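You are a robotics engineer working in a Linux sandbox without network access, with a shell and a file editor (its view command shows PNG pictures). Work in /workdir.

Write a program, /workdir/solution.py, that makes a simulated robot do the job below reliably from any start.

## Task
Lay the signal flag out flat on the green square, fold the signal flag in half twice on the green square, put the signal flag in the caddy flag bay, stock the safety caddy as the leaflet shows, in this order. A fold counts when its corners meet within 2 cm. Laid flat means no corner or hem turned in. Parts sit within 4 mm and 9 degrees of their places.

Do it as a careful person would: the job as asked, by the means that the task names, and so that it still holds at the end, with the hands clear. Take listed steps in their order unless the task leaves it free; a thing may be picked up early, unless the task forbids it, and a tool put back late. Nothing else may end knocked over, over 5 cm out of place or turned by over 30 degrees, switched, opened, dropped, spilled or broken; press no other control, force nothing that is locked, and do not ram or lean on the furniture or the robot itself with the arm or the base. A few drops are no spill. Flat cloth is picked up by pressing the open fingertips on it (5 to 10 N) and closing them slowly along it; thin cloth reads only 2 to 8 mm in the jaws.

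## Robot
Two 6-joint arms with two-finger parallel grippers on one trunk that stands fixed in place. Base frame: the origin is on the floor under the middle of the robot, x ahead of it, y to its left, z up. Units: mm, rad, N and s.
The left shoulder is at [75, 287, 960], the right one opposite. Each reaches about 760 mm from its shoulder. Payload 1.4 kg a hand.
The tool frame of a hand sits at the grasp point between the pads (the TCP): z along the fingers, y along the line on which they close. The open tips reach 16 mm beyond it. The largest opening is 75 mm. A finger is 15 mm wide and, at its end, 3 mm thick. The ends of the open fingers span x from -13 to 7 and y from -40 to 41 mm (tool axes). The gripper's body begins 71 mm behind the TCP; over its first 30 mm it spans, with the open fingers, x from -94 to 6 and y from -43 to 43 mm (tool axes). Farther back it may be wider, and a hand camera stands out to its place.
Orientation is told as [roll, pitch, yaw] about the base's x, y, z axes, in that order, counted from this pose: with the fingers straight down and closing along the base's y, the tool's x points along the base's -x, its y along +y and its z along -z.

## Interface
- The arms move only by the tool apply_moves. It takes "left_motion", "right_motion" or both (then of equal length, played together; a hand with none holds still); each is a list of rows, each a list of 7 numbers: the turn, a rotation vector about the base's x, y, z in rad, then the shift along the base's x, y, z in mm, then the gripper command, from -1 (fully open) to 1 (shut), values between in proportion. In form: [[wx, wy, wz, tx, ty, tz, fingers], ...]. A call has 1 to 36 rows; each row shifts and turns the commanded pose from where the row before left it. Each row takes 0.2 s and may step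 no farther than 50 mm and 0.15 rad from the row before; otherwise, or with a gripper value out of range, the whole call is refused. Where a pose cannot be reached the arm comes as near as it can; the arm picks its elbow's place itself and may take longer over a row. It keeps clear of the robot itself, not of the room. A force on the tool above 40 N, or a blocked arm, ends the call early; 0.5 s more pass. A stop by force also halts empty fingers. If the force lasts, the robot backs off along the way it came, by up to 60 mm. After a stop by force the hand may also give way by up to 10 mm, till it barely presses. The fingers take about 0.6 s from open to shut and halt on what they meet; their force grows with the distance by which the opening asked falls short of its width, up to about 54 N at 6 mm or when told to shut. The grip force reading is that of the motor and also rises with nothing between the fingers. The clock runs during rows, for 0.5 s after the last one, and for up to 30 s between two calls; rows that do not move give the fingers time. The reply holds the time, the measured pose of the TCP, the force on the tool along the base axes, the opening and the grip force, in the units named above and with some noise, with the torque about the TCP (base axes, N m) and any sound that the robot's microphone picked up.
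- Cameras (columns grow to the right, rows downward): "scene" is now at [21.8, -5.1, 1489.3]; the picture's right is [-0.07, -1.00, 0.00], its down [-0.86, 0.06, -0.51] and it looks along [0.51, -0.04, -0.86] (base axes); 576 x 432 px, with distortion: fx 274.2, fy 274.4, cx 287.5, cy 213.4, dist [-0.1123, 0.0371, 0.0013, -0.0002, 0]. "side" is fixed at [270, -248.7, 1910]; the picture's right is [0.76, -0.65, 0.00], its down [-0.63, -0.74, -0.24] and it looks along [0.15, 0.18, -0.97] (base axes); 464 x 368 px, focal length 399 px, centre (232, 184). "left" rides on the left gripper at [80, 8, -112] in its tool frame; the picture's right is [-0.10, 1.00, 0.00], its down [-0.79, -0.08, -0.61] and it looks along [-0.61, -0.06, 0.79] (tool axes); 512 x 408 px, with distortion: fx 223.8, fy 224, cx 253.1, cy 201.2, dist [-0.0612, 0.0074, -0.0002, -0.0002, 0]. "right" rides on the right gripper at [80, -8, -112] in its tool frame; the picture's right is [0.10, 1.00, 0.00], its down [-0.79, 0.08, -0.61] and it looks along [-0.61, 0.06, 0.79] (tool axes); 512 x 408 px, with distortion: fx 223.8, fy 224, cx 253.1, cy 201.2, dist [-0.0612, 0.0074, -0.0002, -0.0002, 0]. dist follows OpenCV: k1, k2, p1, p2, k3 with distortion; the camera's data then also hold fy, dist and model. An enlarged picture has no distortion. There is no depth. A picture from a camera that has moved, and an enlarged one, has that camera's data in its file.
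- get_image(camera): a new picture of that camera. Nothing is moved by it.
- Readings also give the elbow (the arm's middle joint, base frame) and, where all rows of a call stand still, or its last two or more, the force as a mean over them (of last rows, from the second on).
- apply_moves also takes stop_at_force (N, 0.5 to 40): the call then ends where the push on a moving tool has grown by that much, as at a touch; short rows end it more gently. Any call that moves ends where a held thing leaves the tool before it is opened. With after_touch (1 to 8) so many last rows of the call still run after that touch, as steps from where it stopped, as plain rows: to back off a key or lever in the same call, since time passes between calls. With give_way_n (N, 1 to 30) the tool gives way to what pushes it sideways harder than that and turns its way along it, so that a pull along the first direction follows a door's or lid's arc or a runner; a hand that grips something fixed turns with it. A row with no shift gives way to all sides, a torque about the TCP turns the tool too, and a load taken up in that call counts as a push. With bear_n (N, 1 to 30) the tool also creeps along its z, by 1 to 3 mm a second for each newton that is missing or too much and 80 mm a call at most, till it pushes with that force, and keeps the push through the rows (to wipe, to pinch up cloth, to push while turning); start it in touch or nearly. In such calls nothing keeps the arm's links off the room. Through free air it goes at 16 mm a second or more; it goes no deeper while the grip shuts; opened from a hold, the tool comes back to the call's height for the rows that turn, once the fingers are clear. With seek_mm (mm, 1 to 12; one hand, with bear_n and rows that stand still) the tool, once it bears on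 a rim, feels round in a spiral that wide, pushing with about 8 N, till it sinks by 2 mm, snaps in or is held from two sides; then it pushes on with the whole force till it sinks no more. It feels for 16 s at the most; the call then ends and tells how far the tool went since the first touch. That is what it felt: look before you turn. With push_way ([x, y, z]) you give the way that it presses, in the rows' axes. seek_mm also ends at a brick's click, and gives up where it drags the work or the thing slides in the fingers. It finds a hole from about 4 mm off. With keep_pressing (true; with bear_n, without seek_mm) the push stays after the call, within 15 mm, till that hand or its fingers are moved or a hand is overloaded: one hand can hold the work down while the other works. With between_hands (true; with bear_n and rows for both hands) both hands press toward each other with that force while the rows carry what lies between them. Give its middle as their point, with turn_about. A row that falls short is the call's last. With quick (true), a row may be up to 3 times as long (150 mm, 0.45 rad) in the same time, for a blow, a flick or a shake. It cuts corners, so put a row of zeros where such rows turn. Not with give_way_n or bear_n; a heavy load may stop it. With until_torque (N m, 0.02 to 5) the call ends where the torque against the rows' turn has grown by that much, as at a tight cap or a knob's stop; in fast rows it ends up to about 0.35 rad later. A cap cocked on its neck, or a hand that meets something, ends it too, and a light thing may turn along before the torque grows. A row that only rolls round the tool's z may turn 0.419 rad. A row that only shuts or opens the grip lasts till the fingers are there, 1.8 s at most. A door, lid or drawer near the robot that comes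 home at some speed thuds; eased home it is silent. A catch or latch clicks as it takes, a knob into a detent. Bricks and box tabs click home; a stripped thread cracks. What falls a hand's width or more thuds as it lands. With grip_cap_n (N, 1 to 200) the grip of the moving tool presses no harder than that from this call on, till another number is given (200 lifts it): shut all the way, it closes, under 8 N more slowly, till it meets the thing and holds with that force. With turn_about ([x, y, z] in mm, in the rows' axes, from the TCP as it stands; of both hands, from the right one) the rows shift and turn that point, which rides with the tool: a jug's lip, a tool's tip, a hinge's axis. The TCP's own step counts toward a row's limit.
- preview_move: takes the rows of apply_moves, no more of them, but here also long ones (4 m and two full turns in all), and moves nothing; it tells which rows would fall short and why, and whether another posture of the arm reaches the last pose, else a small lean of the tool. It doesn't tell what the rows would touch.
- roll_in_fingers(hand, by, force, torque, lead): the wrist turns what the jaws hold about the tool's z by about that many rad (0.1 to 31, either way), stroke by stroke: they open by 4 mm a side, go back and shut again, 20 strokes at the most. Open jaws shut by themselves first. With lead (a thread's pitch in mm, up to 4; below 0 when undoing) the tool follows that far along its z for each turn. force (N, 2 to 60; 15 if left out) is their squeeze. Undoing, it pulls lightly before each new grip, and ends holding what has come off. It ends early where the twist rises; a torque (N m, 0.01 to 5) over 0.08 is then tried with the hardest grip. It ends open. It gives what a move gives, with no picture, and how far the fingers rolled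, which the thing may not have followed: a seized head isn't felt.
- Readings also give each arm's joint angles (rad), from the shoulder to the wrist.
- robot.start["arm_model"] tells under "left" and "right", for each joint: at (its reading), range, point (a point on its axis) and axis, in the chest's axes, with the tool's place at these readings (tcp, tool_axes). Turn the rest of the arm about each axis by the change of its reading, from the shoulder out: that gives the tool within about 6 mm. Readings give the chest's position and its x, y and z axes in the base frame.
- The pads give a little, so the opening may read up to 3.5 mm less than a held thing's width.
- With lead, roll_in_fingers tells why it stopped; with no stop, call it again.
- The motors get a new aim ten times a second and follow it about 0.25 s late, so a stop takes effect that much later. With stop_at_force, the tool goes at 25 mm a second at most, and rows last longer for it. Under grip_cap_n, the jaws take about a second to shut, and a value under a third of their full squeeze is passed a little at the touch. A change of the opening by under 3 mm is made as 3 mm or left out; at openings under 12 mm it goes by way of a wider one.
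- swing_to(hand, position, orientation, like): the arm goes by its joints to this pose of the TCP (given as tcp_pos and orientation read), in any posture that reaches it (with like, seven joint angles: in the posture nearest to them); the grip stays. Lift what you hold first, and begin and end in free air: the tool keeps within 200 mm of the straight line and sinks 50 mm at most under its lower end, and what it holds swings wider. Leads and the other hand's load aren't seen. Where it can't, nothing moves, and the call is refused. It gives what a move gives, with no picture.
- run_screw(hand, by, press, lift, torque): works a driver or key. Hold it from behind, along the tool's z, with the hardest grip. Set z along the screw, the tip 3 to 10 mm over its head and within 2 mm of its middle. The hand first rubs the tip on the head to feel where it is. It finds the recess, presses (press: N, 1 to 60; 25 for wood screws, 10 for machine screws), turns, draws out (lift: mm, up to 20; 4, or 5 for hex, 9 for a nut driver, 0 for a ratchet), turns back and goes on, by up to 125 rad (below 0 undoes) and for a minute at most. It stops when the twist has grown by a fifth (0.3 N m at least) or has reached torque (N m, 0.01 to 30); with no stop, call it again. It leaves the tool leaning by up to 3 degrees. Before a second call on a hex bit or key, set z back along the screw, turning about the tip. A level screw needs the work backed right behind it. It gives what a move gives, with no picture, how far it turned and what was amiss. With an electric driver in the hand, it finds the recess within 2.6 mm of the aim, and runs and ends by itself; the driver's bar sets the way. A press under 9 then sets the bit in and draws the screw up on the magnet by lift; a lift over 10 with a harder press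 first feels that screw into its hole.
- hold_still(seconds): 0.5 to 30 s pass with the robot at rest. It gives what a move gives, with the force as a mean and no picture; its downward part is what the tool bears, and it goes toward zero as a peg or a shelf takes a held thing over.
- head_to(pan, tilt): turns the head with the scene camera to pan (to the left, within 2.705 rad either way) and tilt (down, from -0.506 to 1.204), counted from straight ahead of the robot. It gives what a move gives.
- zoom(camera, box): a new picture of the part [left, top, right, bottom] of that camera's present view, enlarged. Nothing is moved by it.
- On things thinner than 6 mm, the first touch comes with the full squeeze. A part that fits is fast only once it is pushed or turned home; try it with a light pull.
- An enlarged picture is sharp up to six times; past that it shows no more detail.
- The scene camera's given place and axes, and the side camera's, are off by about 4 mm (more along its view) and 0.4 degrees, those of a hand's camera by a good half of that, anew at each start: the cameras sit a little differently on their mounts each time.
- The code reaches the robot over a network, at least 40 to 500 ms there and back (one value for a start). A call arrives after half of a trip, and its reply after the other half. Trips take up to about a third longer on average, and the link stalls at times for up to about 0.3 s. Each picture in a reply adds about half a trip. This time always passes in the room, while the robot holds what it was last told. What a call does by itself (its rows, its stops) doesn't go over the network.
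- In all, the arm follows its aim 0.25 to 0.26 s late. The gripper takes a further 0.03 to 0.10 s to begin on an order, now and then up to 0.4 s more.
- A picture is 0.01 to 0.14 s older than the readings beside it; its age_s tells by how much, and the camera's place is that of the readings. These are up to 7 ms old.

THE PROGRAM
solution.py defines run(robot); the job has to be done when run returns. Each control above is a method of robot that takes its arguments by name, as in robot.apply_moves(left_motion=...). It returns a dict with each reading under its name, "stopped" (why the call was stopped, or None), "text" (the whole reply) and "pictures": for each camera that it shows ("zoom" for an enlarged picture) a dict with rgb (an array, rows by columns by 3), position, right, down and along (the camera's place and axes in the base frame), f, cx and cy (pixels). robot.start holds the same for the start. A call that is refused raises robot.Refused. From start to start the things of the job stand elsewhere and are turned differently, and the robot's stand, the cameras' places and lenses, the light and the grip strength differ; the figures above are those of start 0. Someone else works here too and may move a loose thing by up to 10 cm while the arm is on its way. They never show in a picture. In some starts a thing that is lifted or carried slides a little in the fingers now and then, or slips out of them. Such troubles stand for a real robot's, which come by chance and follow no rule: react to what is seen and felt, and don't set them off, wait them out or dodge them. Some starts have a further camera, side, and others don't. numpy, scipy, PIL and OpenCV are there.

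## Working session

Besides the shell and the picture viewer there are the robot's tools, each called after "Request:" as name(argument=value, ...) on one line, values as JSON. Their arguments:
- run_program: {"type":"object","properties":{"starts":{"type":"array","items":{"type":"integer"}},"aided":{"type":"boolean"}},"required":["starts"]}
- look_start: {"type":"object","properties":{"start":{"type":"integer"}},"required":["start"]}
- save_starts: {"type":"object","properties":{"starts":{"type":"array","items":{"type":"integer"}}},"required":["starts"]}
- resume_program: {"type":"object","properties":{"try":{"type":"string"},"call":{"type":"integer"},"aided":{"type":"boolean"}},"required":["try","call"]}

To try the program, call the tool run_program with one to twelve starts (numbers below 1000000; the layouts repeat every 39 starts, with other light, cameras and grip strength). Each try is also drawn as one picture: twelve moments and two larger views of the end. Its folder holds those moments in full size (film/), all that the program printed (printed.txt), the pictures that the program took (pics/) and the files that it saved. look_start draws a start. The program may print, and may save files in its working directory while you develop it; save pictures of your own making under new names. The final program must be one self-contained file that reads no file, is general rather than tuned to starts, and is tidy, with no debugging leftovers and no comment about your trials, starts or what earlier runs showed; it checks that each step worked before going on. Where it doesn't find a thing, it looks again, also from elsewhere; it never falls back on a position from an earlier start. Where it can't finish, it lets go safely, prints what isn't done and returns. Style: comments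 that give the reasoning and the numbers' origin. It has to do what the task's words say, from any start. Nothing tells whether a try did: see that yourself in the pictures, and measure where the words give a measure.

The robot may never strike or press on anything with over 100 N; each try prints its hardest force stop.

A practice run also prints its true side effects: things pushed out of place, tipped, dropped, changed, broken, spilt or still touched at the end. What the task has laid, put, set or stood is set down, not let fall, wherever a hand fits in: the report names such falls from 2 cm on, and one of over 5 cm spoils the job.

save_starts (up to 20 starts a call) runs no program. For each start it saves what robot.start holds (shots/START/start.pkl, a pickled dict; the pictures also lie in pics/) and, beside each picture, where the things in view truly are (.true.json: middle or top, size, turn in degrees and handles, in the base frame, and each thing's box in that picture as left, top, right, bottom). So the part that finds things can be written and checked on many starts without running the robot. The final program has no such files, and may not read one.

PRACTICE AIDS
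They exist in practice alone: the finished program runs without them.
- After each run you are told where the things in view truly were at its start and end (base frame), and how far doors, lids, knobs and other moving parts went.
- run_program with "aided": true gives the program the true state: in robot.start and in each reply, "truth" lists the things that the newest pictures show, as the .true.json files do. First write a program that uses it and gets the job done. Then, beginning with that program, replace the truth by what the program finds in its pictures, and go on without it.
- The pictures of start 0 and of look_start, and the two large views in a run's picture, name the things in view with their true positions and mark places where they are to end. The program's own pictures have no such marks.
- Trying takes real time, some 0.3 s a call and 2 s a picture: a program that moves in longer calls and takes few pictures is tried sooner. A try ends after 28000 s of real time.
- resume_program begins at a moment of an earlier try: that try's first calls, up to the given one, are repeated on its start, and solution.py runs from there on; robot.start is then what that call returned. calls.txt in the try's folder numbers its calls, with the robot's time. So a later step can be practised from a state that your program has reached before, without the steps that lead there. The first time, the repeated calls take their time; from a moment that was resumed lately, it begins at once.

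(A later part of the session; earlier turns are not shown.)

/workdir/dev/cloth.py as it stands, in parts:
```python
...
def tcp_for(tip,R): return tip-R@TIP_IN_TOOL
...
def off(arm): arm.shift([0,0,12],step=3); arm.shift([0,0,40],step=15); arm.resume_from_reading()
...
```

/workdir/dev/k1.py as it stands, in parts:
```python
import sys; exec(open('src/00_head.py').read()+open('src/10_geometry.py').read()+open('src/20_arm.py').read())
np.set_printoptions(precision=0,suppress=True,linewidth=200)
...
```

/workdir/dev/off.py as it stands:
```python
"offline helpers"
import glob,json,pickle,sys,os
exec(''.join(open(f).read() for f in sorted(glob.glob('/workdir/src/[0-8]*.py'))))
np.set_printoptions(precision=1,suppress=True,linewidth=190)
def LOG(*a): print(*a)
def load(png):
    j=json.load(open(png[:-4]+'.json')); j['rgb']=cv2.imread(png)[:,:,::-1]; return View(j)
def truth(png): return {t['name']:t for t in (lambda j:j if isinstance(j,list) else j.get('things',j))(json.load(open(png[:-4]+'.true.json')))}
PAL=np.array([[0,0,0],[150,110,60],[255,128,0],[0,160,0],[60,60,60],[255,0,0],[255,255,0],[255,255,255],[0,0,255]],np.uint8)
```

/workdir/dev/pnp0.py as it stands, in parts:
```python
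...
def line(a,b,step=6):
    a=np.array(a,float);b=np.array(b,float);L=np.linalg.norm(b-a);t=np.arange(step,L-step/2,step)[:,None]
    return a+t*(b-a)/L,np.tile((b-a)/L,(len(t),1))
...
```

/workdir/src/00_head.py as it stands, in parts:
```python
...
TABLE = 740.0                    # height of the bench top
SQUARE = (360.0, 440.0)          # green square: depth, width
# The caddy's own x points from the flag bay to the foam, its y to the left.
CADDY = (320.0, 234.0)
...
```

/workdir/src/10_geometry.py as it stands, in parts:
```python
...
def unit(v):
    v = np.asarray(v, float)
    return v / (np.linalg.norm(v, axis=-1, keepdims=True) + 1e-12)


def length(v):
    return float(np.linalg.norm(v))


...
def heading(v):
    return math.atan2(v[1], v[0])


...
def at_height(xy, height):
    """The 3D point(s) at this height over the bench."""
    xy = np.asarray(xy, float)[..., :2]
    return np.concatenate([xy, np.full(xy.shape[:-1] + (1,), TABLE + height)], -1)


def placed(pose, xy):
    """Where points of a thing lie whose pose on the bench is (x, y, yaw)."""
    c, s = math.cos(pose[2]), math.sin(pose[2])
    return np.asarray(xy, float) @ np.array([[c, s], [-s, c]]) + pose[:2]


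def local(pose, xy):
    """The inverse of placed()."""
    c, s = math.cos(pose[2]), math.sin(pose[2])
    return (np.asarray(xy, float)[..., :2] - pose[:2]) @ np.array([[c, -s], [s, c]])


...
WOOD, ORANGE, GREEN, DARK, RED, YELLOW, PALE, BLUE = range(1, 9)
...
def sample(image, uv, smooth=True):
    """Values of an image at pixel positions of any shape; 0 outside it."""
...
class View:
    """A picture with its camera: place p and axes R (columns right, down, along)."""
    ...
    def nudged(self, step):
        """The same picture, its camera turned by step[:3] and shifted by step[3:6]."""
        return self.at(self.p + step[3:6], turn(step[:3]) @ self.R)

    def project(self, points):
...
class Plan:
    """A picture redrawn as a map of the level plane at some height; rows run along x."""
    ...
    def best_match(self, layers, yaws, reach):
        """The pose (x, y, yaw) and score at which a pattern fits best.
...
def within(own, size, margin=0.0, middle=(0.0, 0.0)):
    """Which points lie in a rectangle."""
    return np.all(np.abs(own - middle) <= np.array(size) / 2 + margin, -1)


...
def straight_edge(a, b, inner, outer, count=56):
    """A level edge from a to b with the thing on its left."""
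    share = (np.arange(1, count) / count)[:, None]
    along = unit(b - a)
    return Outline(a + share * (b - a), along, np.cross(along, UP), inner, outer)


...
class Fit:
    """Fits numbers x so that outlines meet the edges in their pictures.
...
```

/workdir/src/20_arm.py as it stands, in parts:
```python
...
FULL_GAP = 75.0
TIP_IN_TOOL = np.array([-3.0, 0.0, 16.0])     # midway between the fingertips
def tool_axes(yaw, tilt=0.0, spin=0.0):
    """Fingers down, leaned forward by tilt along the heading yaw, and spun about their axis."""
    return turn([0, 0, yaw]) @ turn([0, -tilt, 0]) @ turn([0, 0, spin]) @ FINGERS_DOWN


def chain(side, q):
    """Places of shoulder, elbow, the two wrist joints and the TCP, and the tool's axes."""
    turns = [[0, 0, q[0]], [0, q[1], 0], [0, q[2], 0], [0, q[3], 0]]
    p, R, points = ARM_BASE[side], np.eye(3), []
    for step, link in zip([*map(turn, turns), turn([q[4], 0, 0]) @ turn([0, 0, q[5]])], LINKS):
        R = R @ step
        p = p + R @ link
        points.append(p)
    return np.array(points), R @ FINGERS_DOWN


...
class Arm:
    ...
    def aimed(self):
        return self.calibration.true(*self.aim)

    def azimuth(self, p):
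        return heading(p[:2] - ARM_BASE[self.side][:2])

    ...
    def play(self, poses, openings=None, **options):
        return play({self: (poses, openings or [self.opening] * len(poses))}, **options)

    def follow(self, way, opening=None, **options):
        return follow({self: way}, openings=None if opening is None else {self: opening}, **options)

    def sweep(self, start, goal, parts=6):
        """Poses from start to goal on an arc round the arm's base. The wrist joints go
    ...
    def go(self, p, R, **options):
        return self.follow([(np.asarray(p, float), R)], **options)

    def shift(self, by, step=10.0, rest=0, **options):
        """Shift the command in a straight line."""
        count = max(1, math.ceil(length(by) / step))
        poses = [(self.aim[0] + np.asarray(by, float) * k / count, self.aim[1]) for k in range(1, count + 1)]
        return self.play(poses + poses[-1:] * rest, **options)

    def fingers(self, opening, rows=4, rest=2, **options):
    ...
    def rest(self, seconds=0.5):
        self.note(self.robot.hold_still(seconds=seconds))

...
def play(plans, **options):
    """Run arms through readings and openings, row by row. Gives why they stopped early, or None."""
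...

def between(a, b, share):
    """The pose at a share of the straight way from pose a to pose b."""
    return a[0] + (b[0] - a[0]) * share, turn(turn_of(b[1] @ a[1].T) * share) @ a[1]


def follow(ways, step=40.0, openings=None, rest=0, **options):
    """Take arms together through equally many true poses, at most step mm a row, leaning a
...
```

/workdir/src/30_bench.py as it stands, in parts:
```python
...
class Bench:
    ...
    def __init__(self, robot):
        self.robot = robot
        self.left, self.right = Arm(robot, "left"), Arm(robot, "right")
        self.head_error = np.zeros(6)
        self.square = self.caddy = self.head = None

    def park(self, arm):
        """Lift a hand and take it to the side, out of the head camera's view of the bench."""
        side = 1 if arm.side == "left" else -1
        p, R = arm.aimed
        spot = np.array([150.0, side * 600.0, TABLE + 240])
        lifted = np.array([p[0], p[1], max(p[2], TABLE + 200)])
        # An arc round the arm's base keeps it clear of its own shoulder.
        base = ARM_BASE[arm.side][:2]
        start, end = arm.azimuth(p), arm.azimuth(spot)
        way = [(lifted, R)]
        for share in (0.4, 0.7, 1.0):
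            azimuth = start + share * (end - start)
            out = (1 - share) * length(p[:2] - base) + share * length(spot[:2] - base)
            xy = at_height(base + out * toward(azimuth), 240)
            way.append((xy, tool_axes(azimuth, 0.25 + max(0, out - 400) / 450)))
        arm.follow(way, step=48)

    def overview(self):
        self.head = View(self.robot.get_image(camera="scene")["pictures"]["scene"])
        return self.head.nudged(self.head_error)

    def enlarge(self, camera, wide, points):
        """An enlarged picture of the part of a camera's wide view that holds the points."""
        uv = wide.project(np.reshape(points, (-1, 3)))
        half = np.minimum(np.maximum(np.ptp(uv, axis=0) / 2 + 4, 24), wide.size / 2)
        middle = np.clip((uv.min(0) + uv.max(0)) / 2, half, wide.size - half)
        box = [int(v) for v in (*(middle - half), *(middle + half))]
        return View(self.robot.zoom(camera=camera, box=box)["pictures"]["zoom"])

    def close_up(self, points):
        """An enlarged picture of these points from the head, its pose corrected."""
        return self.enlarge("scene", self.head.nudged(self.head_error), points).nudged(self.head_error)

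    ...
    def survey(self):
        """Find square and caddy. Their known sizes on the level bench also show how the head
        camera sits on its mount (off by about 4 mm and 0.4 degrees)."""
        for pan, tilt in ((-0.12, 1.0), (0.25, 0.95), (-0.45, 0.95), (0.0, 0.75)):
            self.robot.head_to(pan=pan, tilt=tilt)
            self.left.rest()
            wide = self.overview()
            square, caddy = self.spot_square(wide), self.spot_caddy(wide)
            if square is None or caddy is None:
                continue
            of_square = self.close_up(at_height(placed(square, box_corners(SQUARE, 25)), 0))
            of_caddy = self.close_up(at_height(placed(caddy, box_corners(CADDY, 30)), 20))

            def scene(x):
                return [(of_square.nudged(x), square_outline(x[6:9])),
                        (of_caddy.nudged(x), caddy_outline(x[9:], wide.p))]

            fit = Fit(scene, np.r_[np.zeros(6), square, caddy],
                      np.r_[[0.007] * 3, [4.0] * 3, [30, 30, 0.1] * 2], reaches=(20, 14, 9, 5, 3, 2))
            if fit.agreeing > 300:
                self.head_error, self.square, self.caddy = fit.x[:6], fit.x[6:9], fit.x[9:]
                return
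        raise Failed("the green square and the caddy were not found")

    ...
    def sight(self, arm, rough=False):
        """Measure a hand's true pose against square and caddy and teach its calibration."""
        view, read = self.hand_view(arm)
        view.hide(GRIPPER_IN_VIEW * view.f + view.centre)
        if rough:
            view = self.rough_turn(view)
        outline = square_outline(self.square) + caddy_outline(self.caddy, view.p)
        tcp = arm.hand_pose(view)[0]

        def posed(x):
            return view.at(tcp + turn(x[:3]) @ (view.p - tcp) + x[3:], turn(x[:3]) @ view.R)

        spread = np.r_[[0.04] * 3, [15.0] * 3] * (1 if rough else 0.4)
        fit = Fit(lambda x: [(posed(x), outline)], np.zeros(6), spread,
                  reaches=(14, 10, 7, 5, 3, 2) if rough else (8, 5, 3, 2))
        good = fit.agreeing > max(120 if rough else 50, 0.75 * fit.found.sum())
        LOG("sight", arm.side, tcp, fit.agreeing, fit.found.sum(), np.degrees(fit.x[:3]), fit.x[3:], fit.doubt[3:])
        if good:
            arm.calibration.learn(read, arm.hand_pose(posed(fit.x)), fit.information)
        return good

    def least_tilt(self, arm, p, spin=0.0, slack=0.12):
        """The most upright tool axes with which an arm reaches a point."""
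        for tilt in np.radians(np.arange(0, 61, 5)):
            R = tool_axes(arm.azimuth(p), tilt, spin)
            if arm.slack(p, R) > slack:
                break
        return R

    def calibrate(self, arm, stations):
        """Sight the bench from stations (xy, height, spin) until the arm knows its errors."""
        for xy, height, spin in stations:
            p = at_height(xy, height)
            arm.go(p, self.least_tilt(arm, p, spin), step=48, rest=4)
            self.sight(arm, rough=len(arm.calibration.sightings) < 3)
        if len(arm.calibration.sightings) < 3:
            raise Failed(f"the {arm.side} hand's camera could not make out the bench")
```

```bash
cd /workdir; python3 - <<'E'
import re
p='src/00_head.py'; s=open(p).read()
s=s.replace('''# The caddy's own x''','''BENCH_FRONT, BENCH_LEFT = -190.0, 570.0   # the bench's edges, from the middle of the square
FLAG = (305.0, 381.0)            # along the hoist, and from hoist to fly
BAND = 22.0                      # width of the white band at the hoist
# The caddy's own x''')
open(p,'w').write(s)

p='src/20_arm.py'; s=open(p).read()
s=s.replace('''def chain(side, q):''','''def tcp_for(tip, R):
    """The TCP's place that puts the fingertips at a point."""
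    return tip - R @ TIP_IN_TOOL


def chain(side, q):''')
s=s.replace('''    def shift(self, by, step=10.0, rest=0, **options):
        """Shift the command in a straight line."""
        count = max(1, math.ceil(length(by) / step))
        poses = [(self.aim[0] + np.asarray(by, float) * k / count, self.aim[1]) for k in range(1, count + 1)]
        return self.play(poses + poses[-1:] * rest, **options)
''','''    def travel(self, p, R, opening=None, clear=90.0):
        """Rise until the fingertips are so far over the bench, swing across, and go to a pose."""
        start, axes = self.aimed
        z = TABLE + clear + TIP_IN_TOOL[2]
        start, above = (np.r_[spot[:2], max(spot[2], z)] for spot in (start, p))
        parts = math.ceil(length(above - start) / 90 + 0.01)
        return self.follow([(start, axes), *self.sweep((start, axes), (above, R), parts), (p, R)],
                           step=48, opening=opening)

    def shift(self, by, step=10.0, rest=0, **options):
        return ease({self: by}, max(1, math.ceil(length(by) / step)), rest=rest, **options)
''')
s=s.replace('''def between(a, b, share):''','''def ease(shifts, rows, opening=None, rest=1, **options):
    """Shift the commands of some arms evenly over some rows, and their openings with them."""
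    shares = np.r_[np.arange(1, rows + 1) / rows, np.ones(rest)]
    return play({arm: ([(arm.aim[0] + k * np.asarray(by, float), arm.aim[1]) for k in shares],
                       [arm.opening + (0 if opening is None else k * (opening - arm.opening)) for k in shares])
                 for arm, by in shifts.items()}, **options)


def between(a, b, share):''')
open(p,'w').write(s)

p='src/30_bench.py'; s=open(p).read()
a=s.index('    def park(self'); b=s.index('    def enlarge(')
s=s[:a]+'''    def park(self, arm):
        """Lift a hand and take it to the side, out of the head camera's view of the bench."""
        spot = np.array([110.0, 620.0 if arm is self.left else -620.0, TABLE + 240])
        if length(arm.aimed[0] - spot) > 10:
            arm.travel(spot, tool_axes(arm.azimuth(spot), 0.25), clear=110 if arm is self.left else 190)

    def mounted(self, view):
        """A head picture, its pose corrected for how the camera sits on its mount."""
        return view.nudged(np.r_[view.R @ self.head_error[:3], view.R @ self.head_error[3:]])

    def face(self, pan, tilt=1.0):
        if self.gaze != (pan, tilt):
            self.gaze = pan, tilt
            self.robot.head_to(pan=pan, tilt=tilt)
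            self.left.rest()        # a picture may be 0.14 s older than the pose told with it

    def overview(self):
        self.head = self.mounted(View(self.robot.get_image(camera="scene")["pictures"]["scene"]))
        return self.head

'''+s[b:]
s=s.replace('''self.square = self.caddy = self.head = None''','''self.square = self.caddy = self.head = self.gaze = None''')
s=s.replace('''return self.enlarge("scene", self.head.nudged(self.head_error), points).nudged(self.head_error)''','''return self.mounted(self.enlarge("scene", self.head, points))''')
s=s.replace('''            self.robot.head_to(pan=pan, tilt=tilt)
            self.left.rest()
            wide''','''            self.face(pan, tilt)
            wide''')
s=s.replace('''                self.head_error, self.square, self.caddy = fit.x[:6], fit.x[6:9], fit.x[9:]
''','''                self.head_error = np.r_[fit.x[:3] @ wide.R, fit.x[3:6] @ wide.R]
                self.square, self.caddy = fit.x[6:9], fit.x[9:]
''')
s=s.replace('''good = fit.agreeing > max(120 if rough else 50, 0.75 * fit.found.sum())''','''good = fit.agreeing > max(50 if arm.calibration.sightings else 120, 0.75 * fit.found.sum())''')
s=s.replace('''            arm.go(p, self.least_tilt(arm, p, spin), step=48, rest=4)
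''','''            arm.travel(p, self.least_tilt(arm, p, spin), opening=FULL_GAP, clear=110)
            arm.rest()
''')
open(p,'w').write(s)
E
cat > src/40_flag.py <<'E'
# ---------------------------------------------------------------------------
# Seeing the flag
# ---------------------------------------------------------------------------
# The flag's own x runs along the hoist, from its yellow to its red end; its y points to the
# hoist. Its origin is where its middle would be if it lay flat.
HOIST = FLAG[1] / 2
BACKGROUND = [WOOD, GREEN]


def hoist_outline(pose):
    """The edges of the flag's hoist end, which lies flat whatever the fly does."""
    def edge(a, b, inner, outer):
        return straight_edge(*at_height(placed(pose, [a, b]), 0), inner, outer, count=40)

    x, inner, end = FLAG[0] / 2, HOIST - BAND, HOIST - 200
    return (edge((x, HOIST), (-x, HOIST), [PALE], BACKGROUND)
            + edge((-x, inner), (x - 30, inner), [PALE], [YELLOW])
            + edge((-x, inner), (-x, end), [YELLOW], BACKGROUND)
            + edge((x, end), (x, inner - 20), [RED], BACKGROUND))


def spot_flag(view, low, high):
    """The flag's rough pose, from its white band with the yellow beside it; None if not there."""
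    plan = Plan(view, low, high, 0, 5.0)

    def box(size, y):
        return lambda own: 1.0 * within(own + (0, HOIST - 60), size, 0, (0, y))

    def side(own, margin):
        own = own + (0, HOIST - 60)
        return 1.0 * within(own, (FLAG[0] + 2 * margin, 140), 0, (0, HOIST - 70 + margin))

    def yellow(own):
        x, y = np.moveaxis(own + (0, HOIST - 60), -1, 0)
        return side(own, 0) * (y < HOIST - BAND) * np.sign(y / FLAG[1] - x / FLAG[0])

    # The pattern is centred 60 mm inside the hoist, which keeps it small.
    pose, score = plan.best_match(
        [(plan.mask(PALE), lambda own: 2 * box((FLAG[0], BAND), HOIST - BAND / 2)(own)),
         (plan.mask(YELLOW), yellow),
         (plan.mask(*BACKGROUND), lambda own: 0.5 * side(own, 15) - 1.5 * side(own, 0))],
        np.radians(np.arange(-180, 180, 4)), 185)
    return np.r_[placed(pose, (0, 60 - HOIST)), pose[2]] if score > 22000 else None


def cloth_mask(classes, *more):
    """The largest patch of flag colours. Red and yellow blur to orange where they meet."""
    mask = ndimage.binary_closing(np.isin(classes, (RED, YELLOW, *more)), iterations=3)
    labels, count = ndimage.label(ndimage.binary_opening(ndimage.binary_fill_holes(mask), iterations=2))
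    return (labels == 1 + np.bincount(labels.ravel(), minlength=2)[1:].argmax()) & (count > 0)


class Spread:
    """The unfolded flag in a picture: its pose, and how far the cloth reaches from the hoist.
    Where that is less than the flag's length, the rest lies turned over on it as a flap."""

    def __init__(self, view, rough):
        fit = Fit(lambda pose: [(view, hoist_outline(pose))], rough, [15, 15, 0.07], reaches=(20, 12, 7))
        self.pose, self.seen = fit.x, (np.abs(fit.miss) < 4).sum() > 70
        self.xs, self.ys = np.arange(-190.0, 191, 2), np.arange(HOIST - BAND - 5, -HOIST - 45, -2)
        own = np.stack(np.meshgrid(self.xs, self.ys, indexing="ij"), -1)
        classes = sample(view.classes, view.project(at_height(placed(self.pose, own), 0)), smooth=False)
        self.mask = cloth_mask(np.pad(classes, ((0, 0), (6, 0)), mode="edge"))[:, 6:]
        self.reaches = BAND + 4 + 2.0 * self.mask.sum(1)

        # The middle of the cloth's weight, with the flap laid back along the fold.
        inside = np.abs(self.xs) < 125
        slope, middle = np.polyfit(self.xs[inside], HOIST - self.reaches[inside], 1)
        out = unit([slope, -1.0])
        grid = own[within(own, FLAG)]
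        grid = np.vstack([grid, own[np.abs(self.xs) < FLAG[0] / 2, :13].reshape(-1, 2) + (0, BAND + 4)])
        grid -= 2 * np.maximum((grid - (0, middle)) @ out, 0)[:, None] * out
        self.middle = grid.mean(0)
        self.radius = np.linalg.norm(grid - self.middle, axis=1).mean()

    def reach(self, x):
        return float(np.median(self.reaches[np.abs(self.xs - x) < 9]))

    def sides(self, y):
        """Own x of the two long edges at own y."""
        rows = self.mask[:, np.abs(self.ys - y) < 9].mean(1) > 0.5
        return (self.xs[rows][0] - 1, self.xs[rows][-1] + 1) if rows.any() else (0.0, 0.0)

    @property
    def shortfall(self):
        """The depth of the flap where it is deepest."""
        return FLAG[1] - min(self.reach(x) for x in range(-130, 131, 20))

    @property
    def flat(self):
        # A hem that turns in takes 40 mm or more; a slight wave takes up to about 15.
        widths = [np.ptp(self.sides(y)) for y in range(-160, 151, 20)]
        return self.shortfall < 22 and min(widths) > FLAG[0] - 24


class Folded:
    """The folded flag on the square: a rectangle that lies roughly square to the bench.
    Its pose has x pointing away from the robot; size is its depth and width."""

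    def __init__(self, view, low, high, height=3.0):
        plan = Plan(view, low, high, height, 1.5)
        self.classes, self.xy = plan.classes, plan.xy
        self.mask = cloth_mask(plan.classes, PALE)
        self.seen = self.mask.sum() * 1.5 ** 2 > 0.15 * np.prod(FLAG)
        if not self.seen:
            return
        points = plan.xy[self.mask]
        # The turn at which the cloth is most compact, as a rectangle is along its sides.
        yaw = min(np.radians(np.arange(-44, 45, 0.5)),
                  key=lambda yaw: np.abs(local(np.r_[points.mean(0), yaw], points)).sum())
        self.pose = np.r_[points.mean(0), yaw]
        self.points = local(self.pose, points)
        self.size = np.array([np.ptp(self.span(0, 0)), np.ptp(self.span(1, 0))])

    def span(self, axis, at, width=24):
        """From where to where the cloth runs along one of its own axes, at a place on the other."""
        near = self.points[np.abs(self.points[:, 1 - axis] - at) < width / 2, axis]
        return np.percentile(near, [1, 99]) + np.array([-1, 1]) * 0.01 * np.ptp(near)


E
cat > /tmp/a.py <<'E'
exec(open('/workdir/dev/off.py').read())
import time
for s in (1,2,3,4,5,6):
    d='runs/112_start%d/pics/'%s; v=load(d+'006_scene.png'); z=load(d+'007_zoom.png'); T=truth('shots/%d/pics/000_scene.png'%s); C=np.array(T['signal flag']['own_corners'])[:,:2]
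    t=time.time(); r=spot_flag(v,(150,-200),(900,800)); t=time.time()-t
    F=Spread(z,r); u=unit(C[3]-C[0]); tp=np.r_[(C[0]+C[3])/2+HOIST*np.array([u[1],-u[0]]),heading(u)]
    print(s,round(t,1),(r-tp)*[1,1,57],(F.pose-tp)*[1,1,57],F.seen,F.middle,round(F.radius),[F.reach(x) for x in (-130,-50,20,90,130)],F.sides(100),F.flat)
E
python3 /tmp/a.py; for r in 057 075 110; do ls runs/${r}_start0/pics | tail -2; done
```

```text
1 0.6 [ 2.9 -3.5 -0.2] [-0.3 -2.2 -0.3] True [-11.5  32. ] 108 [320.0, 286.0, 260.0, 236.0, 224.0] (np.float64(-153.0), np.float64(149.0)) False
2 0.6 [ 1.3  8.9 -0.1] [-1.2  7.   0.2] True [-10.5  29.2] 109 [324.0, 290.0, 266.0, 242.0, 232.0] (np.float64(-153.0), np.float64(151.0)) False
3 0.6 [ 6.7 -5.7 -0.3] [ 5.  -7.5  0.2] True [-11.2  31.9] 108 [318.0, 284.0, 260.0, 238.0, 226.0] (np.float64(-151.0), np.float64(151.0)) False
4 0.6 [-2.   2.  -1.4] [0.9 1.1 0.2] True [-11.2  31.3] 108 [320.0, 286.0, 262.0, 238.0, 226.0] (np.float64(-153.0), np.float64(151.0)) False
5 0.6 [8.1 0.1 0.7] [ 4.6 -5.4 -0.1] True [-11.   31.4] 108 [318.0, 286.0, 262.0, 238.0, 226.0] (np.float64(-153.0), np.float64(151.0)) False
6 0.5 [-2.6 -0.5 -0.9] [0.9 0.6 0.6] True [-10.6  29.8] 109 [324.0, 288.0, 264.0, 242.0, 228.0] (np.float64(-153.0), np.float64(151.0)) False
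232_zoom.json
232_zoom.png
311_zoom.json
311_zoom.png
359_zoom.json
359_zoom.png
```

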